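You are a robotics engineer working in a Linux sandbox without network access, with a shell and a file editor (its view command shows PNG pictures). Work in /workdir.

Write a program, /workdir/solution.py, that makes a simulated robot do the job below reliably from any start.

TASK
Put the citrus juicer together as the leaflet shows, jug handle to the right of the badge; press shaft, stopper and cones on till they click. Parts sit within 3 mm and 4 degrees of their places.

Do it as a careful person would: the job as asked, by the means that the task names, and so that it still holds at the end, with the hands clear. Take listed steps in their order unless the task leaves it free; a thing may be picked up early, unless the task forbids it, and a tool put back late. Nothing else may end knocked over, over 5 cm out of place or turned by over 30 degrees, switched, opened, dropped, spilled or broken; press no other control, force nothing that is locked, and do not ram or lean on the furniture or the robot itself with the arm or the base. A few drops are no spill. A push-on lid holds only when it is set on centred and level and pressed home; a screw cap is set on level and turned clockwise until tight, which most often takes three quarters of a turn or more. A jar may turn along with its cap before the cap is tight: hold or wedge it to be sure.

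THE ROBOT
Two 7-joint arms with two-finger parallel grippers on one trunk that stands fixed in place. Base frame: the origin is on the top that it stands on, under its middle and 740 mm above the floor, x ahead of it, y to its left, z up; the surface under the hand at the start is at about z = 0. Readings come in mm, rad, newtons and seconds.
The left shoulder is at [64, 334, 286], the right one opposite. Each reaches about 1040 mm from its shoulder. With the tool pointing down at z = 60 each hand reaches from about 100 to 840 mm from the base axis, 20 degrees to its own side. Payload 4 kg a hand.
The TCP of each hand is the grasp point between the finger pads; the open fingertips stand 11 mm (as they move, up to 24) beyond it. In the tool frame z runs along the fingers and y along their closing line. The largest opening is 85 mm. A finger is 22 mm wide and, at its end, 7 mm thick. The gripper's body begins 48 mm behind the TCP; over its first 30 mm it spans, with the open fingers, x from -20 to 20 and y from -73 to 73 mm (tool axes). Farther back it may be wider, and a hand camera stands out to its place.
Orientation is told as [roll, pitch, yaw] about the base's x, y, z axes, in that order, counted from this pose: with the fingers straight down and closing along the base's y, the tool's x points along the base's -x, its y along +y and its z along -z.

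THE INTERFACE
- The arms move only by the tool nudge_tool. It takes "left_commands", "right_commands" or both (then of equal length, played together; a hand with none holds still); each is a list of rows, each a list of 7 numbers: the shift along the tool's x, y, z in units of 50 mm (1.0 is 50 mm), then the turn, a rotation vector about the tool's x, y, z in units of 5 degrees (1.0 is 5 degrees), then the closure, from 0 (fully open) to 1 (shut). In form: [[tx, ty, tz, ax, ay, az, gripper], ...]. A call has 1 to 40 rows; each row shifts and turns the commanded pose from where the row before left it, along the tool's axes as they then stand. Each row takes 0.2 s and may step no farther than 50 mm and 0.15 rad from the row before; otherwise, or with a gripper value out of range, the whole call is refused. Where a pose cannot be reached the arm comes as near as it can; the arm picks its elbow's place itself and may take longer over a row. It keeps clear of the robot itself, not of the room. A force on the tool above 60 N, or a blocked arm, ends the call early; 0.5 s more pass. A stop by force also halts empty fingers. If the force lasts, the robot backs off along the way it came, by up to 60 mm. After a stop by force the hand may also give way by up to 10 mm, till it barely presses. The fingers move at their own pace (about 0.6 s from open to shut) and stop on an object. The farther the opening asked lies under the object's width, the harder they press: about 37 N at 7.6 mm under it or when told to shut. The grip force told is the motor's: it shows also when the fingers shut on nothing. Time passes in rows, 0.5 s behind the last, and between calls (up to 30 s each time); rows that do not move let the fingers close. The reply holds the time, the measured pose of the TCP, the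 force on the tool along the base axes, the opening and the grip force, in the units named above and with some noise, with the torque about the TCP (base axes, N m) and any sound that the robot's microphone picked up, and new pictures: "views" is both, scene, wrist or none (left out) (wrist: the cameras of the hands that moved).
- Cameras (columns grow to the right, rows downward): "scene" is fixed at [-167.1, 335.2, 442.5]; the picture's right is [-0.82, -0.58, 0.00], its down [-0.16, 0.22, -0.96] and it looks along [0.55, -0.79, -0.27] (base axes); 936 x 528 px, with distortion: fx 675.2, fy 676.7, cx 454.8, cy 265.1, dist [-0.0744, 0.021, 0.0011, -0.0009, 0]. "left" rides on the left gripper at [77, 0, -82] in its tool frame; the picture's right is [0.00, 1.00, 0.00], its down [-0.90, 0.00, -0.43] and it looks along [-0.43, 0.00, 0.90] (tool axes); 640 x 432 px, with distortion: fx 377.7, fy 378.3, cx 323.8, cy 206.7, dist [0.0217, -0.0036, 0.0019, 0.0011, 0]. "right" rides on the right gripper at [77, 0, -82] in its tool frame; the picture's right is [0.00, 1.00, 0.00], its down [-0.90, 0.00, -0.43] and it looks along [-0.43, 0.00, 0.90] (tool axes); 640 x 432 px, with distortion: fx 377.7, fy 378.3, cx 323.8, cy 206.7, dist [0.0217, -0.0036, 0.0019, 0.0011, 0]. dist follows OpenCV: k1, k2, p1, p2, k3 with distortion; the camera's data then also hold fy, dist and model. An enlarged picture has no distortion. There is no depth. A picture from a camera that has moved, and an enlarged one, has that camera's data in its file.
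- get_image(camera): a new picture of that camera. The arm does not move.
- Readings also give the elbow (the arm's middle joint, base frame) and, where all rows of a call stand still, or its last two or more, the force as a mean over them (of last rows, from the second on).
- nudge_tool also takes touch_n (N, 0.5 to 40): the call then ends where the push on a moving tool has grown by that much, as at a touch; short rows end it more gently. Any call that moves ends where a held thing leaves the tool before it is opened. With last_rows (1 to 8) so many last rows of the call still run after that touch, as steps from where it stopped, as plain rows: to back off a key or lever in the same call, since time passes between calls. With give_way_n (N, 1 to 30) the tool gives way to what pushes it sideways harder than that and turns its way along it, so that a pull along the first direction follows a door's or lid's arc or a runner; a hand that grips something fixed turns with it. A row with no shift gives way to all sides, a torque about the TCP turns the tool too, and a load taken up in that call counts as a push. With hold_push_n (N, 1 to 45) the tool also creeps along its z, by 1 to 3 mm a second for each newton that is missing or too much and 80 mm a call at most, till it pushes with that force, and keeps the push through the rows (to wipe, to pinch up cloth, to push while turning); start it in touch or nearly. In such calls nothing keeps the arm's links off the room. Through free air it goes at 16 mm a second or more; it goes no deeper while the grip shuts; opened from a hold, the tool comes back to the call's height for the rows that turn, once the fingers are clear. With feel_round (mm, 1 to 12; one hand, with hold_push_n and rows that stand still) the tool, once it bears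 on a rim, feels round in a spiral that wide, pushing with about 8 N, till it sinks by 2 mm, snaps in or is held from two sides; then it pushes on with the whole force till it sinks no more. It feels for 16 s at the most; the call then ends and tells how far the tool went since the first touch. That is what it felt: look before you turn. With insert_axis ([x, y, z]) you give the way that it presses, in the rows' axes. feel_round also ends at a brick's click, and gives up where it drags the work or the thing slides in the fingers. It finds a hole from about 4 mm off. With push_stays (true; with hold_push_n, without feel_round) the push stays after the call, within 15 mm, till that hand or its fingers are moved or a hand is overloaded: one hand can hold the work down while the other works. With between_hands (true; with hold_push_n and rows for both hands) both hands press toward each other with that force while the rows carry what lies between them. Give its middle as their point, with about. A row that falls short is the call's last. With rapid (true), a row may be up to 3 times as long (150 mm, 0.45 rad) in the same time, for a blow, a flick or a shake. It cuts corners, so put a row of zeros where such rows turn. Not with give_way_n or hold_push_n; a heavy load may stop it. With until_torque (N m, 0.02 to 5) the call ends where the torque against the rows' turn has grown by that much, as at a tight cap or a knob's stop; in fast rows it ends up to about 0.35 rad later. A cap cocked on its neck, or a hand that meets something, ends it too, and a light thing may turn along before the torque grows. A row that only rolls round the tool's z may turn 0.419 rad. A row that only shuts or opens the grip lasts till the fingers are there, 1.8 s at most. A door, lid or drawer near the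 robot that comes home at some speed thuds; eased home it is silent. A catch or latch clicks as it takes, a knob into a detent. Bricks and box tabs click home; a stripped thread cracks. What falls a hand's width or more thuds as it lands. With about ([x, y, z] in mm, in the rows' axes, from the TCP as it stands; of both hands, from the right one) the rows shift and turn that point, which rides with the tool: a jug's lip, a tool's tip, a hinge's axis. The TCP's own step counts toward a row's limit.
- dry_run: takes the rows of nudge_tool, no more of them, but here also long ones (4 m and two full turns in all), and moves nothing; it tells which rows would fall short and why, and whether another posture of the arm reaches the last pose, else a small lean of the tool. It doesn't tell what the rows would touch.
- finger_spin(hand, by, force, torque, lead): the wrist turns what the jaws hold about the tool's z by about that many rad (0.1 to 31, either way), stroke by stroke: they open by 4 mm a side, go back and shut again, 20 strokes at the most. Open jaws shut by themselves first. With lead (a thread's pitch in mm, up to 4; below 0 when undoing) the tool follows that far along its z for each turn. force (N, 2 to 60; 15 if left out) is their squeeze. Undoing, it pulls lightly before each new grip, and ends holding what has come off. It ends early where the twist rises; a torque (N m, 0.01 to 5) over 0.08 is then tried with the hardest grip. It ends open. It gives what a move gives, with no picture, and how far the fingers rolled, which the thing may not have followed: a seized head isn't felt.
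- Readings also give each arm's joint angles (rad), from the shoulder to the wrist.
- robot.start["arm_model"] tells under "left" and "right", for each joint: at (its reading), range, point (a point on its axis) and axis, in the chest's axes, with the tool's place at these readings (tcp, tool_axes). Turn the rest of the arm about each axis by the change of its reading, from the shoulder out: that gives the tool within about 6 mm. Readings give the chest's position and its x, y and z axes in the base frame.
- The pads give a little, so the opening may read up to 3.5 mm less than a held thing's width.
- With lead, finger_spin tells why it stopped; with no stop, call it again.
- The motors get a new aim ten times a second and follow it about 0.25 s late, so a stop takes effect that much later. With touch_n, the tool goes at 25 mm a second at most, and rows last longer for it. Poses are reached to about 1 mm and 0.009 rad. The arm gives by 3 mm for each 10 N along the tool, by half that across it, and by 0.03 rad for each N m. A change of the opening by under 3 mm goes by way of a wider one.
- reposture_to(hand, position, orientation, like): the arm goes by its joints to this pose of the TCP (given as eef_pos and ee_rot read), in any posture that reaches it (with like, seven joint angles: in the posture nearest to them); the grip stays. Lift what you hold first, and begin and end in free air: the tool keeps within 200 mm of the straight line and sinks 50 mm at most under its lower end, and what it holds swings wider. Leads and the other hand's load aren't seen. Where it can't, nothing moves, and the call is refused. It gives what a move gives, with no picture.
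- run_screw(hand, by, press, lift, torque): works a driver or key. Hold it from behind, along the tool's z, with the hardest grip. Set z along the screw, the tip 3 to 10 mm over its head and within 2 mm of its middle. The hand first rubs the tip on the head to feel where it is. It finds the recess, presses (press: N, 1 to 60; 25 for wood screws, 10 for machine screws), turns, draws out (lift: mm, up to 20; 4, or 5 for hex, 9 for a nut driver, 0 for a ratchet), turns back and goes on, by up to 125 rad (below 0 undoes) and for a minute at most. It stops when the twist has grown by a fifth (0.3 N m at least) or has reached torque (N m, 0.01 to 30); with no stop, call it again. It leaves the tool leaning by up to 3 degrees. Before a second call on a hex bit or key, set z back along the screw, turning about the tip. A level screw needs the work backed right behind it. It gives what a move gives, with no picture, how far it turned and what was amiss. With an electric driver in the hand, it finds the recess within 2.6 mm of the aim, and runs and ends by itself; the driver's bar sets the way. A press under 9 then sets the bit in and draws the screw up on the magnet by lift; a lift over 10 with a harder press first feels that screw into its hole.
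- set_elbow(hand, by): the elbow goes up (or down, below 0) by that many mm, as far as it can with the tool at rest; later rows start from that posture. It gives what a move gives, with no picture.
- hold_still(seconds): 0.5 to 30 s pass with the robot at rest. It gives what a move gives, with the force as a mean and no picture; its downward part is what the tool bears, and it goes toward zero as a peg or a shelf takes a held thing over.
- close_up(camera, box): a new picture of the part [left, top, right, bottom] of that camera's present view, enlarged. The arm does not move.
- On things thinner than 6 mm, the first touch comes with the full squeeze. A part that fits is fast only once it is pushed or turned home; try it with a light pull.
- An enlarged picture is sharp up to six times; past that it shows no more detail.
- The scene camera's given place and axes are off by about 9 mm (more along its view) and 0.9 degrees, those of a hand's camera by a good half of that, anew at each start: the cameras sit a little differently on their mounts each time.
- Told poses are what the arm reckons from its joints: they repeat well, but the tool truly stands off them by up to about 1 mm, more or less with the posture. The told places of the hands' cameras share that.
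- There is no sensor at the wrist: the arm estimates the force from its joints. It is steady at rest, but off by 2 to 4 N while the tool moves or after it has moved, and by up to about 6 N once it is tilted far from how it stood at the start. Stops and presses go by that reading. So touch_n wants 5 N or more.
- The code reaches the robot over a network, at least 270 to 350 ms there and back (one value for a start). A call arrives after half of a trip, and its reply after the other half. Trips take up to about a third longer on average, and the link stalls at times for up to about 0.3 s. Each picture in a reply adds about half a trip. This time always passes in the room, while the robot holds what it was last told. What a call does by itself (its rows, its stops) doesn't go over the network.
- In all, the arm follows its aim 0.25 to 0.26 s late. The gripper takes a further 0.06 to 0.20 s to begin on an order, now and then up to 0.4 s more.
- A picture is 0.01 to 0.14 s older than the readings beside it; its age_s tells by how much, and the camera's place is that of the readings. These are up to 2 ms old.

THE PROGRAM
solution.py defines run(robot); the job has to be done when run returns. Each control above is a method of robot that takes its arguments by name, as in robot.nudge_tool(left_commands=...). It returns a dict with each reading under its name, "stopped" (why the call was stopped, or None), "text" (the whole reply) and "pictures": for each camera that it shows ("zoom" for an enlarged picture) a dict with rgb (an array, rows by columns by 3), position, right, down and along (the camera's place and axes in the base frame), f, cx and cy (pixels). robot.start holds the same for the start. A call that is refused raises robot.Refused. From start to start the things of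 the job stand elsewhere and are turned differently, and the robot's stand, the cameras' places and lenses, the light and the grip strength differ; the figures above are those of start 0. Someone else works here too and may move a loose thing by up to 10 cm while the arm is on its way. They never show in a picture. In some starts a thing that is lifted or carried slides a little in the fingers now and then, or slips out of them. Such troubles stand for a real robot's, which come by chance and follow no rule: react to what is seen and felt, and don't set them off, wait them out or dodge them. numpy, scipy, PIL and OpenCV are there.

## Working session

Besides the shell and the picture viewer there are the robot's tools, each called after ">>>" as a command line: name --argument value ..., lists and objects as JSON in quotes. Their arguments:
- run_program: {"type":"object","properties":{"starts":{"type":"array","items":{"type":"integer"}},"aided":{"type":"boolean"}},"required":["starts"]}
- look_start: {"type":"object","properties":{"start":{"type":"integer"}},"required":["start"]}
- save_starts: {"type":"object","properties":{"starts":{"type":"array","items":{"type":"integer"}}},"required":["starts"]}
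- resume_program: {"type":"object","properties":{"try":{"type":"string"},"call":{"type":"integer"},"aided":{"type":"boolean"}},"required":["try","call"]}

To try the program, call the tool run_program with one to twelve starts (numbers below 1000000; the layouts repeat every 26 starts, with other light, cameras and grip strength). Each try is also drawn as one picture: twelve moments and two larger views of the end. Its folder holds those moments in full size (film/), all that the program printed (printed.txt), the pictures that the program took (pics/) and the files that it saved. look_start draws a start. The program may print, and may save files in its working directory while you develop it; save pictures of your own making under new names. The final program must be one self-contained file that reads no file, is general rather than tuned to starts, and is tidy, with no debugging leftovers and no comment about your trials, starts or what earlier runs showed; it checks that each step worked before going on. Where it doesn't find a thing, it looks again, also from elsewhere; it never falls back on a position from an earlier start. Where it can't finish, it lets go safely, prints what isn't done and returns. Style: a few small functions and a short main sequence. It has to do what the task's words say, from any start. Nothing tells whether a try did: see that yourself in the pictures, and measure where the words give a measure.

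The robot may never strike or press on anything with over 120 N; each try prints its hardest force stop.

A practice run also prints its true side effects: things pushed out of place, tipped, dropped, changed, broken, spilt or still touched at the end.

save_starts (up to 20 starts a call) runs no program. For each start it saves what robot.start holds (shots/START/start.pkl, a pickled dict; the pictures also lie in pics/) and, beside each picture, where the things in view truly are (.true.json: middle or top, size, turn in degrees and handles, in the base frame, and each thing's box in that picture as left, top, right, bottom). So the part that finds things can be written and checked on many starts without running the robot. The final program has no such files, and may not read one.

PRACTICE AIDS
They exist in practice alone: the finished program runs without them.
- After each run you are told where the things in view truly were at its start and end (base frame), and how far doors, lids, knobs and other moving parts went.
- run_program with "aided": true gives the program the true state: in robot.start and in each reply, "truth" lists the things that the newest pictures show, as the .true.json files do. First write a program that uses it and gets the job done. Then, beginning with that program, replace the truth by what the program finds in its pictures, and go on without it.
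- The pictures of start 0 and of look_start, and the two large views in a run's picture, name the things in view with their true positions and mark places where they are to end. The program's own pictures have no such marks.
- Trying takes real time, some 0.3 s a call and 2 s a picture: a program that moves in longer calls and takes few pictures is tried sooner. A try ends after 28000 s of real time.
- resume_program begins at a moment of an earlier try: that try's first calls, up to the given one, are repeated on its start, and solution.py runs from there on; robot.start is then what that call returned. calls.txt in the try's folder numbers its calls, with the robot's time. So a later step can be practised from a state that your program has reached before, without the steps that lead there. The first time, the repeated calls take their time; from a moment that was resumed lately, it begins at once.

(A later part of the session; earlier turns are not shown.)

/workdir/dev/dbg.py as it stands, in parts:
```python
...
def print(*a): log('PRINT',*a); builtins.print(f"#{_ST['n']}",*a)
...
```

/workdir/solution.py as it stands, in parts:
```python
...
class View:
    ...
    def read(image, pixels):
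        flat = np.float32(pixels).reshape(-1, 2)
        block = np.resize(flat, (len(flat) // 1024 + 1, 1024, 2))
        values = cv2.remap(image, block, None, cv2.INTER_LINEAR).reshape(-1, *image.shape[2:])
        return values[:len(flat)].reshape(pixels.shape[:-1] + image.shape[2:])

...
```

```bash
cd /workdir; sed -n 1000,1430p solution.py; python - <<'E'
import ast,re
src=open('solution.py').read()
t=ast.parse(src)
names=[]
for n in ast.walk(t):
    if isinstance(n,(ast.FunctionDef,ast.ClassDef)): names.append(n.name)
    if isinstance(n,(ast.Import,ast.ImportFrom)):
        names+= [a.asname or a.name for a in n.names]
for n in t.body:
    if isinstance(n,ast.Assign):
        for x in ast.walk(n.targets[0]):
            if isinstance(x,ast.Name): names.append(x.id)
print("UNUSED",[n for n in names if len(re.findall(r'\b'+re.escape(n)+r'\b',src))<2])
E
```

```text
    for reach in (320, 430):
        views += [view for arm in bench.arms for view in sweep(arm, reach)]
        if take_stock(bench, views, [bench.juicer], TABLE):
            leaflet, score = find_leaflet(views, bench.places[bench.juicer])
            if score > 0.76:
                break
    else:
        raise Setback("the juicer's base or its leaflet is nowhere to be seen")
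    bench.note_table(views, leaflet)
    take_stock(bench, views, STEPS, kit_spots(bench))
    for arm in bench.arms:
        bench.choose_home(arm)
    bench.arm, first = sorted(bench.arms, key=lambda arm: sum(
        (10 if part is bench.juicer else 1) for part, place in bench.places.items() if 230 < arm.distance(place) < 690))
    persist(bench, calibrate, first)
    for part, place in list(bench.places.items()):
        take_stock(bench, views, [part], spots_near(bench, place, 25))
    persist(bench, find_juicer)
    for part in STEPS:
        if part not in bench.places:
            persist(bench, hunt, part)


# ---------------------------------------------------------------- handling the parts

HOVER = 18              # how far over the juicer a part is lined up
FINGER_CORNER = 17      # how high the middle of a leaning finger's end has to stay over the table
SAG = 0.6               # how far the foot of a part that is held by its rim swings toward the fingers
ATTEMPTS = 6


def grasps(part, place, arm, tilts):
    """Ways to take the part, as (tilt, pose of the tool in the part's frame)."""
    outward = arm.bearing(place) - heading(place[:, 0])
    for tilt, yaw in product(tilts, outward + np.arange(0, 360, 10)):
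        if part is not WIPER or abs(wrapped(yaw, 180)) < 39:
            height = part.tips + 11 * np.abs(turn(y=tilt)[2, :3]).sum()
            yield tilt, turn(z=yaw) @ shift(0, part.rim, height) @ DOWN @ turn(y=tilt) @ shift(z=11 - fingertips(part.width))


def is_from_above(grasp):
    return lean_of(grasp) > 110


def rest_for(part, grasp):
    """The pose in which the part can be put down with this grasp: upright, or else on its side."""
    return shift() if is_from_above(grasp) else part.shape.lying(part.falls[0]) @ turn(z=-heading(grasp[:, 2]))


def righting_grasps(part, place):
    """Ways to take a part that has tipped over, as (cost, pose of the tool in the part's frame).
    At best the hand leans halfway toward the side that is to come up."""
    inverted, top = lean_of(place) > 150, part.shape.top
    waists = [top - FINGER_CORNER] if inverted else (42, 66, 90) if part is SHAFT else [max(FINGER_CORNER, 0.4 * top)]
    for waist, spin, lean, yaw in product(waists, range(0, 360, 30) if inverted else [heading(-place[2])], range(36, 130, 6), (0, 180)):
        lift = max(FINGER_CORNER - moved(part.shape.lying(90) if inverted else place, (0, 0, waist))[2], 0)
        grasp = (turn(z=spin) @ shift(-lift, 0, waist) @ turn(y=-lean - 90 * inverted) @ turn(z=yaw) @ DOWN
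                 @ shift(z=11 - fingertips(part.width)))
        hand = balls(rest_for(part, grasp) @ grasp, hand_balls(part.width + 12))
        if (hand[:, 2] > hand[:, 5]).all():
            yield min(abs(lean - 48), 30), grasp


def approach(part, tool):
    """The poses from which the hand looks at the part, hovers over it and grips it."""
    depth = part.shape.top - part.tips
    return [tool @ shift(z=-depth - back) for back in (130, 15, -depth)]


def fingers_clear(shape, tool, width):
    """Whether the fingers keep off the shape while they hold something this wide and let it go."""
    across = width / 2 + np.arange(0, 15, 1.5)
    points = grid(span(13, 2), np.r_[-across, across], np.arange(1.5, -50, -3))
    points[points[:, 2] < -33, 0] *= 1.6
    return not any(solid.holds(moved(tool @ shift(z=fingertips(width)), points)).any() for solid in shape.solids)


def seat_for(bench, part, arm, hold):
    """The pose on the juicer, in its frame, to which the arm best brings the part when it holds it like this; or None."""
    juicer = bench.places[bench.juicer]
    seats = [shift(*part.seat) @ turn(z=yaw) for yaw in np.arange(0, 360, part.period or 15)]
    options = [(0, arm, [shift(z=rise) @ juicer @ seat @ inv(hold) for rise in (part.entry + HOVER, 0)], seat) for seat in seats]
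    return next((seat for *_, seat in bench.ranked(options, 85, [bench.juicer, part])
                 if fingers_clear(bench.juicer.shape, seat @ inv(hold), part.width)), None)


def free_places(bench, part, arms):
    """Open places on the table that one of these arms reaches with ease, the nearest first."""
    places = [shift(*spot) for spot in moved(bench.leaflet, grid(np.arange(bench.front + 120, 0, 30), span(360, 30)))]
    things, footprint = bench.things([part]), np.array([[0, 0, 30, part.shape.radius, 30, 0]])
    places = [place for place in places if any(290 < arm.distance(place) < 640 for arm in arms)
              and gap_between(footprint + np.r_[place[:3, 3], 0, 0, 0], things) > 35]
    return sorted(places, key=lambda place: norm((place - bench.places.get(part, bench.arm.pose))[:2, 3]))


def set_down_poses(bench, part, arm, hold, arms):
    """Where the arm can put the part, held like this, on the table for one of these arms: upright if the hold allows."""
    grasp, rest = inv(hold), rest_for(part, inv(hold))
    for place in free_places(bench, part, arms):
        poses = [place @ turn(z=arm.bearing(place) + yaw - heading((rest @ grasp)[:, 1])) @ rest for yaw in range(0, 360, 30)]
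        options = [(0, arm, approach(part, pose @ grasp)[1:] + [shift(z=40) @ pose @ grasp], pose) for pose in poses]
        yield from (pose for *_, pose in bench.ranked(options, part.width + 12, [part]))


def is_hidden(part, place, grasp):
    """Whether the robot's posts would come between the camera and the part on the way to this grasp."""
    rays = np.linspace([moved(place, part.shape.middle)], [moved(pose, MOUNT[:3, 3]) for pose in approach(part, place @ grasp)], 16)
    return gap_between(np.pad(np.vstack(rays), ((0, 0), (0, 3))), POSTS) < 8


def pickups(bench, part, place, arms, tilts, least=-4):
    """The (arm, grasp) by which the part can well be taken from the place, the best first."""
    options = [(1.5 * abs(tilt) + 50 * is_hidden(part, place, grasp), arm, approach(part, place @ grasp), grasp) for arm in arms
               for tilt, grasp in (righting_grasps(part, place) if is_fallen(place) else grasps(part, place, arm, tilts))]
    ways = bench.ranked(options, part.width + 12, [part], least)
    return [(arm, grasp) for cost, arm, _, grasp in ways if cost < ways[0][0] + 60]


def direct_way(bench, part, ways):
    """The first (arm, grasp) that takes the part straight onto the juicer, or None."""
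    return next(((arm, grasp) for arm, grasp in ways if seat_for(bench, part, arm, inv(grasp)) is not None), None)


def plan(bench, part):
    """The arm and the grasp for the part; and a place on the table, if it has to be taken anew from there."""
    place, tilts = bench.places[part], span(part.lean, 12)
    arms = [arm for arm in bench.arms if arm in bench.calibrated or calibration_choices(bench, arm)]
    ways = pickups(bench, part, place, arms, tilts) or pickups(bench, part, place, arms, tilts, least=-14)
    if not is_fallen(place) and (way := direct_way(bench, part, ways)):
        return *way, None
    fitters = [arm for arm in arms
               if any(seat_for(bench, part, arm, inv(grasp)) is not None for _, grasp in grasps(part, shift(), arm, [0]))]
    for arm, grasp in sorted(ways, key=lambda way: not is_from_above(way[1])):
        for stopover in islice(set_down_poses(bench, part, arm, inv(grasp), fitters), 0, 600, 19):
            onward = pickups(bench, part, stopover, arms, [0])
            if any(is_from_above(way[1]) for way in onward) if is_fallen(stopover) else direct_way(bench, part, onward):
                return arm, grasp, stopover
    raise Setback(f"the {part.name} is out of reach")


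def height_of(part, pose):
    return moved(pose, part.shape.hull)[:, 2].min()


def is_held(arm, part):
    return arm.closure == 1 and max(part.width - 5, 1) < arm.opening < part.width + 3


def pick(bench, part, arm, grasp):
    bench.go(arm, approach(part, bench.places[part] @ grasp)[0])
    bench.touched.add(part)
    view = measure(bench, part, play=13, least=0.35)
    if part.period:
        bench.places[part] = swivel(view, part.shape, bench.places[part])
    arm.grip(part.width + 12)
    arm.slide(approach(part, bench.places[part] @ grasp)[1], step=5, touch_n=10)
    measure(bench, part, play=3.5, least=0.1)
    if not arm.slide(bench.places[part] @ grasp, step=3, touch_n=8):
        raise Setback(f"the fingers do not get round the {part.name}")
    arm.grip(0)
    if not is_held(arm, part):
        raise Setback(f"the fingers missed the {part.name}")
    view = measure(bench, part, least=0, shifts=moved(turn(z=yaw_of(arm.pose)), grid(span(1.5, 0.75), span(7.5, 0.75))))
    arm.load, arm.hold = part, shift(y=SAG * bool(part.rim)) @ inv(view.tool) @ bench.places[part]
    arm.sighted = sight_load(arm, view)
    lift(bench, arm)


def lift(bench, arm):
    """Lifts the load straight up; or, where something hangs over a leaning hand, back the way the hand came."""
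    def room(pose):
        halfway = arm.aim @ nudged(change_between(arm.aim, pose) / 2)
        return min(bench.route_clearance(arm, [halfway, pose, arm.raised(pose, 300)]), 12)

    poses = [arm.raised(arm.aim, arm.aim[2, 3] + 40)] + [arm.aim @ shift(z=-back) for back in (70, 140)]
    arm.slide(max((pose for pose in poses if arm.posture(pose) is not None), key=room, default=poses[0]), step=10)


def sight_load(arm, view, slide=0):
    """The pose of the held part in the tool frame, as far as one picture tells it. It may have slid down this far."""
    shape, pose, shifts = arm.load.shape.core, view.tool @ arm.hold, grid([0], [0], np.arange(-slide, 0.1, 0.5))
    pose = shift(*shifts[(edge_match(view, shape, pose, shifts) + 0.01 * shifts[:, 2]).argmax()]) @ pose
    return inv(view.tool) @ fit(view, shape, pose, view.tool @ shift(z=15), (2, 1, 2, 3, 3, 3))[0]


def check_hold(arm):
    """Allows for how the part has sunk in the fingers. Tells whether it is still upright and in line."""
    part = arm.load
    if not is_held(arm, part):
        raise Setback(f"the {part.name} has slipped out")
    change = change_between(arm.sighted, sight_load(arm, arm.zoom(part.shape, arm.pose @ arm.hold, 14), 14))
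    slide = shift(z=change[2] * (abs(change[2]) > 1.5))
    arm.hold, arm.sighted = arm.hold @ slide, arm.sighted @ slide
    return norm(change[:2]) < 1.5 and norm(change[3:5]) * min(part.shape.core.radius, 60) < 160


def release(bench, arm):
    part = arm.load
    arm.grip(part.width + 12)
    arm.load = None
    if part not in bench.fitted:
        bench.places[part] = arm.pose @ arm.hold
    arm.slide(approach(part, arm.aim)[1], step=10)
    arm.grip(85)


def set_down(bench, arm, place):
    tool = place @ inv(arm.hold)
    bench.go(arm, shift(z=25) @ tool)
    check_hold(arm)
    arm.lower(shift(z=-8) @ tool)
    part = arm.load
    release(bench, arm)
    bench.places[part] = place


def sight_seat(bench, part, arm, grasp):
    """Measures the part's seat with the empty hand, from the very pose in which the hand will bring the part."""
    seat = seat_for(bench, part, arm, inv(grasp))
    bench.go(arm, shift(z=part.entry + HOVER) @ bench.places[bench.juicer] @ seat @ grasp)
    measure(bench, bench.juicer, play=4)
    juicer = bench.places[bench.juicer]
    view, below = arm.zoom(part.shape.core, juicer @ seat, 20), juicer @ shift(*part.onto.seat)
    found = swivel(view, JUG.shape, below) if part is STOPPER else below
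    found = fit(view, part.onto.shape, found, below, SIDEWAYS, [(bench.juicer.shape, juicer)] * (part is not STOPPER))[0]
    return found @ inv(below) @ juicer @ seat


def feel_in(arm, place):
    """Lowers the held part to the place; where it catches on a rim, tries a little to each side. Tells whether it got in."""
    for radius, angle in [(0, 0), *product([0.9], range(0, 360, 60)), *product([1.8], range(30, 360, 60))]:
        tool = shift(*moved(turn(z=angle), (radius, 0, 0))) @ place @ inv(arm.hold)
        arm.slide(shift(z=arm.aim[2, 3] - tool[2, 3]) @ tool)
        arm.lower(tool)
        in_line = check_hold(arm)
        if is_near(arm.pose @ arm.hold, shift(z=-2) @ place, 4, 1.5):
            return True
        if not in_line:
            break
        arm.slide(shift(z=4) @ arm.aim)
    return False


def insert(bench, arm, seat):
    """Lowers the held part onto its seat. One that clicks is let go just short of it, so that it centres itself."""
    part = arm.load
    bench.go(arm, shift(z=part.entry + HOVER) @ seat @ inv(arm.hold))
    if not check_hold(arm):
        raise Setback(f"the {part.name} has slid askew in the fingers")
    if part.clicks:
        measure(bench, bench.juicer, play=4)
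    arm.slide(shift(z=part.entry + 5) @ seat @ inv(arm.hold), step=1, touch_n=7)
    if not feel_in(arm, shift(z=part.short) @ seat) or not (part.clicks or arm.lower(shift(z=-9) @ arm.aim)):
        raise Setback(f"the {part.name} does not go home")
    release(bench, arm)


def press(bench, part):
    """Dabs on top of the part with the shut fingers, a little deeper each time, till it clicks.
    Fingers that bear on it for longer or harder than that drag the shaft out of its catch."""
    top = shift(*part.seat) @ shift(z=part.shape.top + fingertips(0))
    tools = [bench.places[bench.juicer] @ tool for tool in (top @ turn(z=yaw) @ DOWN for yaw in range(0, 360, 15))
             if fingers_clear(bench.juicer.shape, shift(z=3) @ tool, 0)]
    options = [(0, arm, [shift(z=15) @ tool, tool]) for arm in bench.calibrated for tool in tools]
    for _, arm, (above, on) in bench.ranked(options, 0, [bench.juicer])[:1]:
        arm.grip(0)
        bench.go(arm, above)
        measure(bench, bench.juicer, play=4)
        snaps = arm.snaps
        arm.slide(shift(z=5) @ on, step=3)
        for stroke in np.arange(3, 9, 0.2):
            if arm.snaps == snaps:
                arm.dab(stroke)
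        arm.slide(above, step=5)
        arm.grip(85)


def open_catches(bench):
    return sum(part.clicks for part in bench.fitted) - sum(arm.snaps - arm.pops for arm in bench.arms)


def press_home(bench):
    """Presses until a click has been heard for each catch, also for one that has sprung open again."""
    for part in 2 * [bench.fitted[-1], SHAFT, STOPPER]:
        if part.clicks and part in bench.fitted and open_catches(bench) > bench.lost_catches:
            press(bench, part)
    if SMALL_CONE in bench.fitted:
        bench.lost_catches = open_catches(bench)
    elif open_catches(bench) > 0:
        raise Setback("a catch does not click")


def inspect(bench, part):
    """Looks at the juicer. Gives the angle by which the part is turned on its seat, or None if it does not sit there."""
    place, seat = bench.places[bench.juicer], bench.seat(part)
    whole, others = bench.juicer.shape.topped(part.shape, shift(*part.seat)), [(bench.juicer.shape.core, place)]
    view = bench.look_at(moved(place, (*part.seat[:2], whole.top)), 200, bench.calibrated)
    found = facing([view], part, seat)[0] if part.period and part not in bench.fitted else seat
    view = bench.arm.zoom(whole, place, 10)
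    found = swivel(view, part.shape, found) if part.period else seat
    found, agreement = track(view, part.shape, found, CLOSE_BY, (2, 2, 1.5, 0.7, 0.7, 0), others)
    if agreement > 0.52 and norm((found - seat)[:2, 3]) < 3.4 and abs((found - seat)[2, 3]) < 5 and lean_of(found) < 3.5:
        return wrapped(yaw_of(found) - yaw_of(seat), part.period or 360)


def seize(bench, part):
    """Grips the part on the juicer."""
    place = bench.seat(part)
    options = [(0, arm, approach(part, place @ grasp), grasp) for arm in bench.calibrated for _, grasp in grasps(part, place, arm, [0])
               if fingers_clear(bench.juicer.shape, shift(*part.seat) @ grasp, part.width + 1)]
    for _, arm, (_, above, _), grasp in bench.ranked(options, 85, [bench.juicer, part])[:1]:
        bench.go(arm, shift(z=min(part.entry, 50)) @ above)
        found, agreement = track(arm.zoom(part.shape.core, place, 12), part.shape.core, place, CLOSE_BY, SIDEWAYS)
        arm.grip(part.width + 14)
        arm.lower((found if agreement > 0.45 else place) @ grasp)
        arm.grip(part.width - 7)
        if arm.opening > part.width - 5:
            arm.grip(0)
        if is_held(arm, part):
            arm.load, arm.hold, arm.sighted = part, inv(grasp), inv(grasp)
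            return arm
    raise Setback(f"the fingers do not find the {part.name} on the juicer")


def true_up(bench, part):
    """Turns the part on its seat until it points the right way."""
    for leeway in (1.3, 1.3, 2.5, 2.5) if part is JUG else (3, 3, 3):
        angle = inspect(bench, part)
        if angle is None or abs(angle) < leeway:
            return
        arm = seize(bench, part)
        arm.slide(arm.aim @ arm.hold @ turn(z=-angle) @ inv(arm.hold))
        release(bench, arm)
    raise Setback(f"the {part.name} does not turn to its place")


def secure(bench, part):
    """Makes sure that all catches are closed, and that the part is turned as it should be; so the jug after its stopper."""
    press_home(bench)
    if part.period or part is STOPPER:
        true_up(bench, JUG if part is STOPPER else part)
        press_home(bench)


def bring(bench, part):
    """Takes the part onto the juicer, or to a stopover on the table if it has to be taken anew from there."""
    arm, grasp, stopover = plan(bench, part)
    if arm not in bench.calibrated:
        calibrate(bench, arm)
    if stopover is None:
        seat = sight_seat(bench, part, arm, grasp)
        pick(bench, part, arm, grasp)
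        insert(bench, arm, seat)
    else:
        pick(bench, part, arm, grasp)
        set_down(bench, arm, stopover)


def add_part(bench, part):
    """Does what the part's whereabouts call for, until it is in its place."""
    for _ in range(8):
        on_table = part in bench.places and height_of(part, bench.places[part]) < 3
        if part in bench.fitted:
            return secure(bench, part)
        if not on_table and inspect(bench, part) is not None:
            bench.note_fitted(part)
        elif on_table and part not in bench.touched or hunt(bench, part):
            bring(bench, part)
        elif part in bench.places and norm((bench.places[part] - bench.seat(part))[:2, 3]) < 15:
            seize(bench, part)
            free_hand(bench)
        else:
            raise Setback(f"the {part.name} is nowhere to be seen")
    raise Setback(f"the {part.name} does not stay in its place")


def free_hand(bench):
    """Stands what the hand holds on the table, and backs off."""
    arm, part = bench.arm, bench.arm.load
    if part and is_held(arm, part):
        if norm((arm.pose @ arm.hold - bench.seat(part))[:2, 3]) < 20:
            arm.slide(shift(z=part.seat[2] + part.entry + HOVER - (arm.pose @ arm.hold)[2, 3]) @ arm.aim, step=3, touch_n=10)
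        with suppress(Setback, StopIteration):
            return set_down(bench, arm, next(set_down_poses(bench, part, arm, arm.hold, [arm])))
    if part and is_held(arm, part):
        arm.lower(shift(z=-8 - height_of(part, arm.pose @ arm.hold)) @ arm.aim)
    if part:
        return release(bench, arm)
    arm.grip(min(arm.opening + 12, 85))
    if arm.posture(arm.aim @ shift(z=-40)) is not None:
        arm.slide(arm.aim @ shift(z=-40))
    arm.grip(85)


def persist(bench, step, *things):
    """Tries the step; after a setback anew, with an empty hand and a new look at the juicer."""
    for attempt in range(ATTEMPTS):
        try:
            if attempt:
                free_hand(bench)
                if bench.calibrated and step is not find_juicer:
                    find_juicer(bench)
            return step(bench, *things)
        except Setback as why:
            print("Setback:", why)
    raise Setback("too many setbacks")


def withdraw(bench):
    """Takes the hands clear, empty."""
    try:
        free_hand(bench)
        bench.go(bench.arm, bench.arm.home)
    except Setback as why:
        print("The hand could not be taken clear:", why)


def run(robot):
    bench, to_do = Bench(robot), list(STEPS)
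    try:
        survey(bench)
        for part in STEPS:
            persist(bench, add_part, part)
            to_do.remove(part)
    except Setback as why:
        print(f"Giving up: {why}. Not done:", ", ".join(part.name for part in to_do))
    if bench.lost_catches > 0:
        print("Not done: a catch is open and does not click when pressed.")
    if bench.leaflet is not None:
        withdraw(bench)
UNUSED []
```

>>> run_program --starts '[200,201,202,203,204,205,206,207,208,209,210,211]'

```text
start 200: the program ran to its end; ended at 817 s after 391 calls; force stops 0; side effects: none; picture: runs/070_start200/film.png
truly, at the start (base frame, mm): juicer base middle [230.0, 94.0, 35.0], turned -102.0 degrees; juice jug middle [192.0, -137.0, 35.0], turned -156.0 degrees; fine juice sieve middle [253.0, 325.0, 14.0], turned -174.0 degrees; pulp strainer middle [401.0, 312.0, 17.0], turned -91.0 degrees; pulp wiper middle [403.0, 38.0, 8.0], turned -82.0 degrees; dust cover middle [392.0, -95.0, 37.0], turned -86.0 degrees; spout stopper middle [384.0, 174.0, 11.0], turned 148.0 degrees; small reamer cone middle [354.0, 463.0, 20.0], turned -31.0 degrees; juicer leaflet middle [579.0, 90.0, 133.0], turned -90.0 degrees; press spindle middle [275.0, 585.0, 31.0], turned -90.0 degrees; spindle holder middle [275.0, 585.0, 15.0], turned -90.0 degrees; wooden leg middle [250.0, 670.0, 30.0], turned -90.0 degrees; three-armed plate middle [377.0, 735.0, 9.0], turned -90.0 degrees
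truly, at the end (base frame, mm): juicer base middle [230.0, 94.0, 35.0], turned -102.0 degrees; juice jug middle [230.0, 88.0, 97.0], turned -101.0 degrees; fine juice sieve middle [231.0, 93.0, 133.0], turned -68.0 degrees; pulp strainer middle [231.0, 93.0, 144.0], turned -166.0 degrees; pulp wiper middle [231.0, 94.0, 138.0], turned -101.0 degrees; dust cover middle [231.0, 94.0, 191.0], turned -23.0 degrees; drive shaft middle [230.0, 94.0, 114.0], turned -151.0 degrees; spout stopper middle [246.0, 169.0, 127.0], turned 148.0 degrees; small reamer cone middle [230.0, 94.0, 167.0], turned -41.0 degrees; large reamer cone middle [230.0, 94.0, 177.0], turned 115.0 degrees; press spindle middle [275.0, 585.0, 31.0], turned -90.0 degrees; wooden leg middle [250.0, 670.0, 30.0], turned -90.0 degrees; wooden leg middle [250.0, 730.0, 30.0], turned -90.0 degrees; thumb nut middle [185.0, 665.0, 7.0], turned -90.0 degrees; spindle holder middle [275.0, 585.0, 15.0], turned -90.0 degrees; thumb nut middle [185.0, 730.0, 7.0], turned -90.0 degrees

start 201: the program ran to its end; ended at 847 s after 394 calls; force stops 0; side effects: none; picture: runs/070_start201/film.png
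truly, at the start (base frame, mm): juicer base middle [298.0, -356.0, 35.0], turned -96.0 degrees; juice jug middle [204.0, -666.0, 35.0], turned 53.0 degrees; fine juice sieve middle [184.0, -97.0, 14.0], turned 143.0 degrees; pulp strainer middle [409.0, -140.0, 17.0], turned -170.0 degrees; pulp wiper middle [227.0, -234.0, 8.0], turned -6.0 degrees; dust cover middle [460.0, -565.0, 37.0], turned -90.0 degrees; drive shaft middle [337.0, -475.0, 52.0], turned -168.0 degrees; spout stopper middle [486.0, -427.0, 11.0], turned -134.0 degrees; small reamer cone middle [502.0, 31.0, 20.0], turned 47.0 degrees; large reamer cone middle [379.0, -728.0, 27.0], turned 11.0 degrees; juicer leaflet middle [637.0, -330.0, 133.0], turned -89.0 degrees; press spindle middle [325.0, 135.0, 31.0], turned -90.0 degrees; spindle holder middle [325.0, 135.0, 15.0], turned -90.0 degrees; wooden leg middle [300.0, 220.0, 30.0], turned -90.0 degrees
truly, at the end (base frame, mm): juicer base middle [382.0, -360.0, 35.0], turned -108.0 degrees; juice jug middle [381.0, -366.0, 97.0], turned -107.0 degrees; fine juice sieve middle [382.0, -360.0, 133.0], turned 124.0 degrees; pulp strainer middle [382.0, -360.0, 144.0], turned 171.0 degrees; pulp wiper middle [383.0, -360.0, 138.0], turned 72.0 degrees; dust cover middle [382.0, -360.0, 191.0], turned -48.0 degrees; drive shaft middle [382.0, -360.0, 114.0], turned -140.0 degrees; spout stopper middle [406.0, -287.0, 127.0], turned 28.0 degrees; small reamer cone middle [382.0, -360.0, 167.0], turned 29.0 degrees; large reamer cone middle [382.0, -360.0, 177.0], turned 97.0 degrees
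Setback: the camera's pictures do not agree

start 202: the program ran to its end; ended at 804 s after 390 calls; force stops 0; side effects: none; picture: runs/070_start202/film.png
truly, at the start (base frame, mm): juicer base middle [239.0, 99.0, 35.0], turned -174.0 degrees; juice jug middle [246.0, -101.0, 35.0], turned -170.0 degrees; fine juice sieve middle [199.0, 302.0, 14.0], turned 18.0 degrees; pulp strainer middle [405.0, 282.0, 17.0], turned -59.0 degrees; pulp wiper middle [448.0, 59.0, 8.0], turned -18.0 degrees; dust cover middle [451.0, -121.0, 37.0], turned -97.0 degrees; drive shaft middle [366.0, 109.0, 52.0], turned -47.0 degrees; spout stopper middle [524.0, -289.0, 11.0], turned -86.0 degrees; small reamer cone middle [403.0, 420.0, 20.0], turned -26.0 degrees; large reamer cone middle [338.0, -259.0, 27.0], turned -113.0 degrees; press spindle middle [325.0, 535.0, 31.0], turned -90.0 degrees; wooden leg middle [300.0, 620.0, 30.0], turned -90.0 degrees; wooden leg middle [300.0, 680.0, 30.0], turned -90.0 degrees; three-armed plate middle [427.0, 685.0, 9.0], turned -90.0 degrees; spindle holder middle [325.0, 535.0, 15.0], turned -90.0 degrees; wooden leg middle [300.0, 740.0, 30.0], turned -90.0 degrees
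truly, at the end (base frame, mm): juicer base middle [239.0, 99.0, 35.0], turned -174.0 degrees; juice jug middle [233.0, 99.0, 97.0], turned -174.0 degrees; fine juice sieve middle [239.0, 100.0, 133.0], turned -5.0 degrees; pulp strainer middle [240.0, 101.0, 144.0], turned -22.0 degrees; pulp wiper middle [239.0, 100.0, 138.0], turned 6.0 degrees; dust cover middle [240.0, 101.0, 191.0], turned -31.0 degrees; drive shaft middle [239.0, 99.0, 114.0], turned -9.0 degrees; spout stopper middle [316.0, 107.0, 127.0], turned -31.0 degrees; small reamer cone middle [239.0, 99.0, 167.0], turned 85.0 degrees; large reamer cone middle [239.0, 99.0, 177.0], turned -76.0 degrees; wooden leg middle [300.0, 620.0, 30.0], turned -90.0 degrees; press spindle middle [325.0, 535.0, 31.0], turned -90.0 degrees; wooden leg middle [300.0, 680.0, 30.0], turned -90.0 degrees; thumb nut middle [235.0, 615.0, 7.0], turned -90.0 degrees; thumb nut middle [235.0, 680.0, 7.0], turned -90.0 degrees; wooden leg middle [300.0, 740.0, 30.0], turned -90.0 degrees

start 203: the program ran to its end; ended at 920 s after 418 calls; force stops 0; side effects: none; picture: runs/070_start203/film.png
truly, at the start (base frame, mm): juicer base middle [210.0, -245.0, 35.0], turned -40.0 degrees; juice jug middle [319.0, -437.0, 35.0], turned 119.0 degrees; fine juice sieve middle [92.0, -117.0, 14.0], turned 150.0 degrees; pulp strainer middle [233.0, 229.0, 17.0], turned -109.0 degrees; pulp wiper middle [344.0, -111.0, 8.0], turned 114.0 degrees; dust cover middle [492.0, -251.0, 37.0], turned -70.0 degrees; drive shaft middle [260.0, 6.0, 52.0], turned 95.0 degrees; spout stopper middle [359.0, -303.0, 11.0], turned 101.0 degrees; small reamer cone middle [113.0, 132.0, 20.0], turned 78.0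 degrees; large reamer cone middle [599.0, -342.0, 27.0], turned 94.0 degrees; juicer leaflet middle [487.0, 49.0, 133.0], turned -45.0 degrees
truly, at the end (base frame, mm): juicer base middle [210.0, -245.0, 35.0], turned -40.0 degrees; juice jug middle [214.0, -248.0, 97.0], turned -40.0 degrees; fine juice sieve middle [208.0, -244.0, 133.0], turned -143.0 degrees; pulp strainer middle [209.0, -245.0, 144.0], turned -43.0 degrees; pulp wiper middle [210.0, -245.0, 138.0], turned 140.0 degrees; dust cover middle [208.0, -244.0, 191.0], turned -19.0 degrees; drive shaft middle [210.0, -245.0, 114.0], turned 116.0 degrees; spout stopper middle [150.0, -195.0, 127.0], turned 168.0 degrees; small reamer cone middle [210.0, -245.0, 167.0], turned 84.0 degrees; large reamer cone middle [210.0, -245.0, 177.0], turned 99.0 degrees; juicer leaflet middle [487.0, 49.0, 133.0], turned -45.0 degrees

start 204: the program ran to its end; ended at 932 s after 496 calls; force stops 0; side effects: none; picture: runs/070_start204/film.png
truly, at the start (base frame, mm): juicer base middle [266.0, -168.0, 35.0], turned 111.0 degrees; juice jug middle [280.0, -420.0, 35.0], turned 112.0 degrees; fine juice sieve middle [261.0, 45.0, 14.0], turned 170.0 degrees; pulp strainer middle [434.0, 64.0, 17.0], turned -90.0 degrees; pulp wiper middle [405.0, -75.0, 8.0], turned 105.0 degrees; dust cover middle [460.0, -365.0, 37.0], turned -90.0 degrees; drive shaft middle [462.0, 180.0, 52.0], turned 169.0 degrees; spout stopper middle [494.0, -170.0, 11.0], turned 137.0 degrees; small reamer cone middle [311.0, 174.0, 20.0], turned -149.0 degrees; large reamer cone middle [318.0, -593.0, 27.0], turned 126.0 degrees; juicer leaflet middle [634.0, -130.0, 133.0], turned -91.0 degrees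; press spindle middle [325.0, 335.0, 31.0], turned -90.0 degrees; spindle holder middle [325.0, 335.0, 15.0], turned -90.0 degrees; three-armed plate middle [427.0, 485.0, 9.0], turned -90.0 degrees
truly, at the end (base frame, mm): juicer base middle [266.0, -168.0, 35.0], turned 111.0 degrees; juice jug middle [265.0, -163.0, 97.0], turned 110.0 degrees; fine juice sieve middle [267.0, -169.0, 133.0], turned -170.0 degrees; pulp strainer middle [267.0, -168.0, 144.0], turned -115.0 degrees; pulp wiper middle [267.0, -168.0, 138.0], turned 110.0 degrees; dust cover middle [266.0, -167.0, 191.0], turned -25.0 degrees; drive shaft middle [267.0, -168.0, 114.0], turned -148.0 degrees; spout stopper middle [293.0, -242.0, 127.0], turned -157.0 degrees; small reamer cone middle [267.0, -168.0, 167.0], turned -158.0 degrees; large reamer cone middle [267.0, -168.0, 177.0], turned 24.0 degrees
Not done: a catch is open and does not click when pressed.

start 205: the program ran to its end; ended at 869 s after 410 calls; force stops 0; side effects: none; picture: runs/070_start205/film.png
truly, at the start (base frame, mm): juicer base middle [289.0, -672.0, 35.0], turned 161.0 degrees; juice jug middle [255.0, -951.0, 35.0], turned 103.0 degrees; fine juice sieve middle [234.0, -478.0, 14.0], turned -116.0 degrees; pulp strainer middle [411.0, -455.0, 17.0], turned -91.0 degrees; pulp wiper middle [461.0, -619.0, 8.0], turned -105.0 degrees; dust cover middle [440.0, -858.0, 37.0], turned -102.0 degrees; drive shaft middle [350.0, -287.0, 52.0], turned 144.0 degrees; spout stopper middle [216.0, -788.0, 11.0], turned -6.0 degrees; small reamer cone middle [443.0, -307.0, 20.0], turned -3.0 degrees; large reamer cone middle [482.0, -1008.0, 27.0], turned -85.0 degrees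; press spindle middle [325.0, -165.0, 31.0], turned -90.0 degrees; three-armed plate middle [427.0, -15.0, 9.0], turned -90.0 degrees; wooden leg middle [300.0, -20.0, 30.0], turned -90.0 degrees; wooden leg middle [300.0, -80.0, 30.0], turned -90.0 degrees; wooden leg middle [300.0, 40.0, 30.0], turned -90.0 degrees; spindle holder middle [325.0, -165.0, 15.0], turned -90.0 degrees
truly, at the end (base frame, mm): juicer base middle [289.0, -672.0, 35.0], turned 161.0 degrees; juice jug middle [283.0, -669.0, 97.0], turned 161.0 degrees; fine juice sieve middle [288.0, -672.0, 133.0], turned -134.0 degrees; pulp strainer middle [288.0, -672.0, 144.0], turned -124.0 degrees; pulp wiper middle [289.0, -671.0, 138.0], turned 161.0 degrees; dust cover middle [288.0, -672.0, 191.0], turned -61.0 degrees; drive shaft middle [289.0, -672.0, 114.0], turned 139.0 degrees; spout stopper middle [362.0, -697.0, 127.0], turned 50.0 degrees; small reamer cone middle [289.0, -672.0, 167.0], turned -20.0 degrees; large reamer cone middle [289.0, -672.0, 177.0], turned -81.0 degrees
Setback: the hand has met something or lost its load

start 206: the program ran to its end; ended at 871 s after 395 calls; force stops 0; side effects: none; picture: runs/070_start206/film.png
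truly, at the start (base frame, mm): juicer base middle [322.0, 61.0, 35.0], turned -89.0 degrees; juice jug middle [288.0, -133.0, 35.0], turned 85.0 degrees; fine juice sieve middle [271.0, 365.0, 14.0], turned -58.0 degrees; pulp strainer middle [440.0, 310.0, 17.0], turned -90.0 degrees; pulp wiper middle [424.0, 1.0, 8.0], turned 90.0 degrees; dust cover middle [443.0, -150.0, 37.0], turned -82.0 degrees; drive shaft middle [434.0, 171.0, 52.0], turned 70.0 degrees; spout stopper middle [316.0, 200.0, 11.0], turned 69.0 degrees; small reamer cone middle [551.0, 385.0, 20.0], turned -163.0 degrees; large reamer cone middle [496.0, -316.0, 27.0], turned -68.0 degrees; press spindle middle [325.0, 585.0, 31.0], turned -90.0 degrees; spindle holder middle [325.0, 585.0, 15.0], turned -90.0 degrees; wooden leg middle [300.0, 670.0, 30.0], turned -90.0 degrees; three-armed plate middle [427.0, 735.0, 9.0], turned -90.0 degrees; juicer leaflet middle [629.0, 90.0, 133.0], turned -90.0 degrees
truly, at the end (base frame, mm): juicer base middle [233.0, 47.0, 35.0], turned -93.0 degrees; juice jug middle [233.0, 41.0, 97.0], turned -93.0 degrees; fine juice sieve middle [233.0, 47.0, 133.0], turned -62.0 degrees; pulp strainer middle [233.0, 47.0, 144.0], turned -124.0 degrees; pulp wiper middle [233.0, 47.0, 138.0], turned 87.0 degrees; dust cover middle [233.0, 48.0, 191.0], turned -9.0 degrees; drive shaft middle [233.0, 47.0, 114.0], turned 66.0 degrees; spout stopper middle [237.0, 124.0, 127.0], turned 66.0 degrees; small reamer cone middle [233.0, 47.0, 167.0], turned -164.0 degrees; large reamer cone middle [233.0, 47.0, 177.0], turned 165.0 degrees; press spindle middle [325.0, 585.0, 31.0], turned -90.0 degrees; wooden leg middle [300.0, 670.0, 30.0], turned -90.0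 degrees; spindle holder middle [325.0, 585.0, 15.0], turned -90.0 degrees
Setback: the camera's pictures do not agree

start 207: the program ran to its end; ended at 825 s after 385 calls; force stops 0; side effects: none; picture: runs/070_start207/film.png
truly, at the start (base frame, mm): juicer base middle [315.0, -658.0, 35.0], turned -87.0 degrees; juice jug middle [183.0, -893.0, 35.0], turned 94.0 degrees; fine juice sieve middle [226.0, -471.0, 14.0], turned -178.0 degrees; pulp strainer middle [535.0, -323.0, 17.0], turned 97.0 degrees; pulp wiper middle [446.0, -737.0, 8.0], turned -92.0 degrees; dust cover middle [366.0, -890.0, 37.0], turned 109.0 degrees; drive shaft middle [433.0, -596.0, 52.0], turned 75.0 degrees; spout stopper middle [481.0, -943.0, 11.0], turned 123.0 degrees; small reamer cone middle [341.0, -314.0, 20.0], turned 83.0 degrees; large reamer cone middle [252.0, -1039.0, 27.0], turned 93.0 degrees; three-armed plate middle [427.0, -15.0, 9.0], turned -90.0 degrees; press spindle middle [325.0, -165.0, 31.0], turned -90.0 degrees; wooden leg middle [300.0, -20.0, 30.0], turned -90.0 degrees; wooden leg middle [300.0, -80.0, 30.0], turned -90.0 degrees; pasta press leaflet middle [629.0, 170.0, 133.0], turned -90.0 degrees; spindle holder middle [325.0, -165.0, 15.0], turned -90.0 degrees
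truly, at the end (base frame, mm): juicer base middle [315.0, -658.0, 35.0], turned -87.0 degrees; juice jug middle [315.0, -665.0, 97.0], turned -87.0 degrees; fine juice sieve middle [315.0, -659.0, 133.0], turned 79.0 degrees; pulp strainer middle [314.0, -659.0, 144.0], turned 24.0 degrees; pulp wiper middle [315.0, -658.0, 138.0], turned -87.0 degrees; dust cover middle [314.0, -659.0, 191.0], turned 158.0 degrees; drive shaft middle [315.0, -658.0, 114.0], turned 79.0 degrees; spout stopper middle [311.0, -582.0, 127.0], turned 79.0 degrees; small reamer cone middle [315.0, -658.0, 167.0], turned 71.0 degrees; large reamer cone middle [315.0, -658.0, 177.0], turned 110.0 degrees
Setback: the juice jug is not where it was

start 208: the program ran to its end; ended at 929 s after 435 calls; force stops 0; side effects: none; picture: runs/070_start208/film.png
truly, at the start (base frame, mm): juicer base middle [315.0, -660.0, 35.0], turned -90.0 degrees; juice jug middle [255.0, -877.0, 35.0], turned -50.0 degrees; fine juice sieve middle [231.0, -473.0, 14.0], turned -3.0 degrees; pulp strainer middle [436.0, -329.0, 17.0], turned 73.0 degrees; pulp wiper middle [449.0, -641.0, 8.0], turned 110.0 degrees; dust cover middle [453.0, -896.0, 37.0], turned -97.0 degrees; drive shaft middle [368.0, -469.0, 52.0], turned 125.0 degrees; spout stopper middle [488.0, -1059.0, 11.0], turned -55.0 degrees; small reamer cone middle [280.0, -324.0, 20.0], turned 166.0 degrees; large reamer cone middle [343.0, -1061.0, 27.0], turned 62.0 degrees; three-armed plate middle [427.0, -15.0, 9.0], turned -90.0 degrees; wooden leg middle [300.0, -20.0, 30.0], turned -90.0 degrees; wooden leg middle [300.0, 40.0, 30.0], turned -90.0 degrees; pasta press leaflet middle [629.0, 170.0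, 133.0], turned -90.0 degrees; spindle holder middle [325.0, -165.0, 15.0], turned -90.0 degrees; thumb nut middle [235.0, -20.0, 7.0], turned -90.0 degrees
truly, at the end (base frame, mm): juicer base middle [315.0, -660.0, 35.0], turned -90.0 degrees; juice jug middle [314.0, -667.0, 97.0], turned -90.0 degrees; fine juice sieve middle [313.0, -661.0, 133.0], turned 13.0 degrees; pulp strainer middle [314.0, -661.0, 144.0], turned 73.0 degrees; pulp wiper middle [315.0, -660.0, 138.0], turned 90.0 degrees; dust cover middle [314.0, -660.0, 191.0], turned -97.0 degrees; drive shaft middle [315.0, -660.0, 114.0], turned -173.0 degrees; spout stopper middle [315.0, -584.0, 127.0], turned 100.0 degrees; small reamer cone middle [315.0, -660.0, 167.0], turned 106.0 degrees; large reamer cone middle [315.0, -660.0, 177.0], turned 80.0 degrees
Setback: the spout stopper is not where it was

start 209: the program ran to its end; ended at 820 s after 390 calls; force stops 0; side effects: none; picture: runs/070_start209/film.png
truly, at the start (base frame, mm): juicer base middle [273.0, -177.0, 35.0], turned -114.0 degrees; juice jug middle [217.0, -454.0, 35.0], turned 96.0 degrees; fine juice sieve middle [250.0, 21.0, 14.0], turned 144.0 degrees; pulp strainer middle [457.0, 195.0, 17.0], turned -139.0 degrees; pulp wiper middle [434.0, -170.0, 8.0], turned -83.0 degrees; dust cover middle [439.0, -377.0, 37.0], turned -106.0 degrees; drive shaft middle [305.0, 211.0, 52.0], turned 130.0 degrees; spout stopper middle [461.0, 79.0, 11.0], turned 13.0 degrees; small reamer cone middle [423.0, -30.0, 20.0], turned -81.0 degrees; large reamer cone middle [479.0, -534.0, 27.0], turned -24.0 degrees; press spindle middle [325.0, 335.0, 31.0], turned -90.0 degrees; juicer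 leaflet middle [629.0, -160.0, 133.0], turned -90.0 degrees; spindle holder middle [325.0, 335.0, 15.0], turned -90.0 degrees; wooden leg middle [300.0, 420.0, 30.0], turned -90.0 degrees; thumb nut middle [235.0, 415.0, 7.0], turned -90.0 degrees
truly, at the end (base frame, mm): juicer base middle [229.0, -133.0, 35.0], turned -114.0 degrees; juice jug middle [226.0, -139.0, 97.0], turned -114.0 degrees; fine juice sieve middle [229.0, -133.0, 133.0], turned 121.0 degrees; pulp strainer middle [229.0, -133.0, 144.0], turned -89.0 degrees; pulp wiper middle [229.0, -133.0, 138.0], turned -113.0 degrees; dust cover middle [229.0, -132.0, 191.0], turned -10.0 degrees; drive shaft middle [229.0, -133.0, 114.0], turned -179.0 degrees; spout stopper middle [260.0, -63.0, 127.0], turned 49.0 degrees; small reamer cone middle [229.0, -133.0, 167.0], turned -45.0 degrees; large reamer cone middle [229.0, -133.0, 177.0], turned 122.0 degrees; wooden leg middle [300.0, 540.0, 30.0], turned -90.0 degrees; wooden leg middle [300.0, 480.0, 30.0], turned -90.0 degrees; pasta press base middle [320.0, 670.0, 48.0], turned -90.0 degrees
Setback: the camera's pictures do not agree

start 210: the program ran to its end; ended at 1420 s after 626 calls; force stops 0; side effects: none; picture: runs/070_start210/film.png
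truly, at the start (base frame, mm): juicer base middle [214.0, -204.0, 35.0], turned -50.0 degrees; juice jug middle [325.0, -415.0, 35.0], turned 178.0 degrees; fine juice sieve middle [131.0, -60.0, 14.0], turned -45.0 degrees; pulp strainer middle [204.0, 211.0, 17.0], turned -142.0 degrees; pulp wiper middle [372.0, -70.0, 8.0], turned 25.0 degrees; dust cover middle [492.0, -241.0, 37.0], turned 72.0 degrees; drive shaft middle [331.0, -161.0, 52.0], turned -154.0 degrees; spout stopper middle [513.0, -389.0, 11.0], turned 175.0 degrees; small reamer cone middle [120.0, 89.0, 20.0], turned -135.0 degrees; large reamer cone middle [633.0, -334.0, 27.0], turned -46.0 degrees; juicer leaflet middle [487.0, 49.0, 133.0], turned -45.0 degrees
truly, at the end (base frame, mm): juicer base middle [214.0, -204.0, 35.0], turned -50.0 degrees; juice jug middle [218.0, -209.0, 97.0], turned -50.0 degrees; fine juice sieve middle [214.0, -204.0, 133.0], turned -21.0 degrees; pulp strainer middle [214.0, -203.0, 144.0], turned 36.0 degrees; pulp wiper middle [214.0, -205.0, 138.0], turned -50.0 degrees; dust cover middle [214.0, -203.0, 191.0], turned 135.0 degrees; drive shaft middle [214.0, -204.0, 114.0], turned -160.0 degrees; spout stopper middle [165.0, -145.0, 127.0], turned 78.0 degrees; small reamer cone middle [214.0, -204.0, 167.0], turned -139.0 degrees; large reamer cone middle [214.0, -204.0, 177.0], turned 54.0 degrees; juicer leaflet middle [487.0, 49.0, 133.0], turned -45.0 degrees
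Setback: the hand has met something or lost its load
Setback: the hand has met something or lost its load
Setback: the hand has met something or lost its load
Setback: the hand has met something or lost its load

start 211: the program ran to its end; ended at 1015 s after 473 calls; force stops 0; side effects: none; picture: runs/070_start211/film.png
truly, at the start (base frame, mm): juicer base middle [212.0, 129.0, 35.0], turned -156.0 degrees; juice jug middle [133.0, -121.0, 35.0], turned 91.0 degrees; fine juice sieve middle [216.0, 422.0, 14.0], turned 79.0 degrees; pulp strainer middle [394.0, 302.0, 17.0], turned -89.0 degrees; pulp wiper middle [375.0, 150.0, 8.0], turned 58.0 degrees; dust cover middle [337.0, -71.0, 37.0], turned -56.0 degrees; drive shaft middle [341.0, 409.0, 52.0], turned 33.0 degrees; spout stopper middle [288.0, 307.0, 11.0], turned -158.0 degrees; small reamer cone middle [542.0, 373.0, 20.0], turned 149.0 degrees; large reamer cone middle [464.0, -233.0, 27.0], turned 18.0 degrees; juicer leaflet middle [579.0, 90.0, 133.0], turned -90.0 degrees; press spindle middle [275.0, 585.0, 31.0], turned -90.0 degrees; spindle holder middle [275.0, 585.0, 15.0], turned -90.0 degrees; wooden leg middle [250.0, 670.0, 30.0], turned -90.0 degrees; three-armed plate middle [377.0, 735.0, 9.0], turned -90.0 degrees; wooden leg middle [250.0, 730.0, 30.0], turned -90.0 degrees
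truly, at the end (base frame, mm): juicer base middle [212.0, 129.0, 35.0], turned -156.0 degrees; juice jug middle [207.0, 126.0, 97.0], turned -156.0 degrees; fine juice sieve middle [213.0, 128.0, 133.0], turned -152.0 degrees; pulp strainer middle [213.0, 129.0, 144.0], turned 116.0 degrees; pulp wiper middle [212.0, 130.0, 138.0], turned -155.0 degrees; dust cover middle [213.0, 130.0, 191.0], turned -17.0 degrees; drive shaft middle [212.0, 129.0, 114.0], turned 27.0 degrees; spout stopper middle [283.0, 160.0, 127.0], turned 30.0 degrees; small reamer cone middle [212.0, 129.0, 167.0], turned -6.0 degrees; large reamer cone middle [212.0, 129.0, 177.0], turned 26.0 degrees; press spindle middle [275.0, 585.0, 31.0], turned -90.0 degrees; wooden leg middle [250.0, 670.0, 30.0], turned -90.0 degrees; wooden leg middle [250.0, 730.0, 30.0], turned -90.0 degrees; thumb nut middle [185.0, 665.0, 7.0], turned -90.0 degrees; spindle holder middle [275.0, 585.0, 15.0], turned -90.0 degrees; thumb nut middle [185.0, 730.0, 7.0], turned -90.0 degrees
Setback: the juice jug is not where it was
Setback: the large reamer cone is not where it was
Setback: the dust cover is not where it was
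```

```bash
cd /workdir; ls runs/070_start204; grep -n -i "heard\|snap\|pop" runs/070_start204/calls.txt | head -40; wc -l runs/070_start204/calls.txt; sed -n 300,330p runs/070_start204/calls.txt | cut -c1-260
```

```text
calls.txt
film
film.png
pics
printed.txt
solution.py
496 runs/070_start204/calls.txt
300 603.3 s nudge_tool
301 604.5 s nudge_tool
302 605.8 s nudge_tool
303 607.0 s nudge_tool
304 608.2 s nudge_tool
305 609.5 s nudge_tool
306 610.7 s nudge_tool
307 611.9 s nudge_tool
308 613.1 s nudge_tool
309 614.4 s nudge_tool
310 615.9 s nudge_tool
311 618.1 s nudge_tool
312 620.5 s nudge_tool
313 624.8 s reposture_to
314 626.3 s reposture_to
315 626.6 s close_up
316 629.4 s nudge_tool
317 630.6 s nudge_tool
318 631.8 s nudge_tool
319 633.1 s nudge_tool
320 634.4 s nudge_tool
321 635.6 s nudge_tool
322 636.8 s nudge_tool
323 638.0 s nudge_tool
324 639.2 s nudge_tool
325 640.5 s nudge_tool
326 641.8 s nudge_tool
327 643.0 s nudge_tool
328 644.3 s nudge_tool
329 645.5 s nudge_tool
330 646.7 s nudge_tool
```

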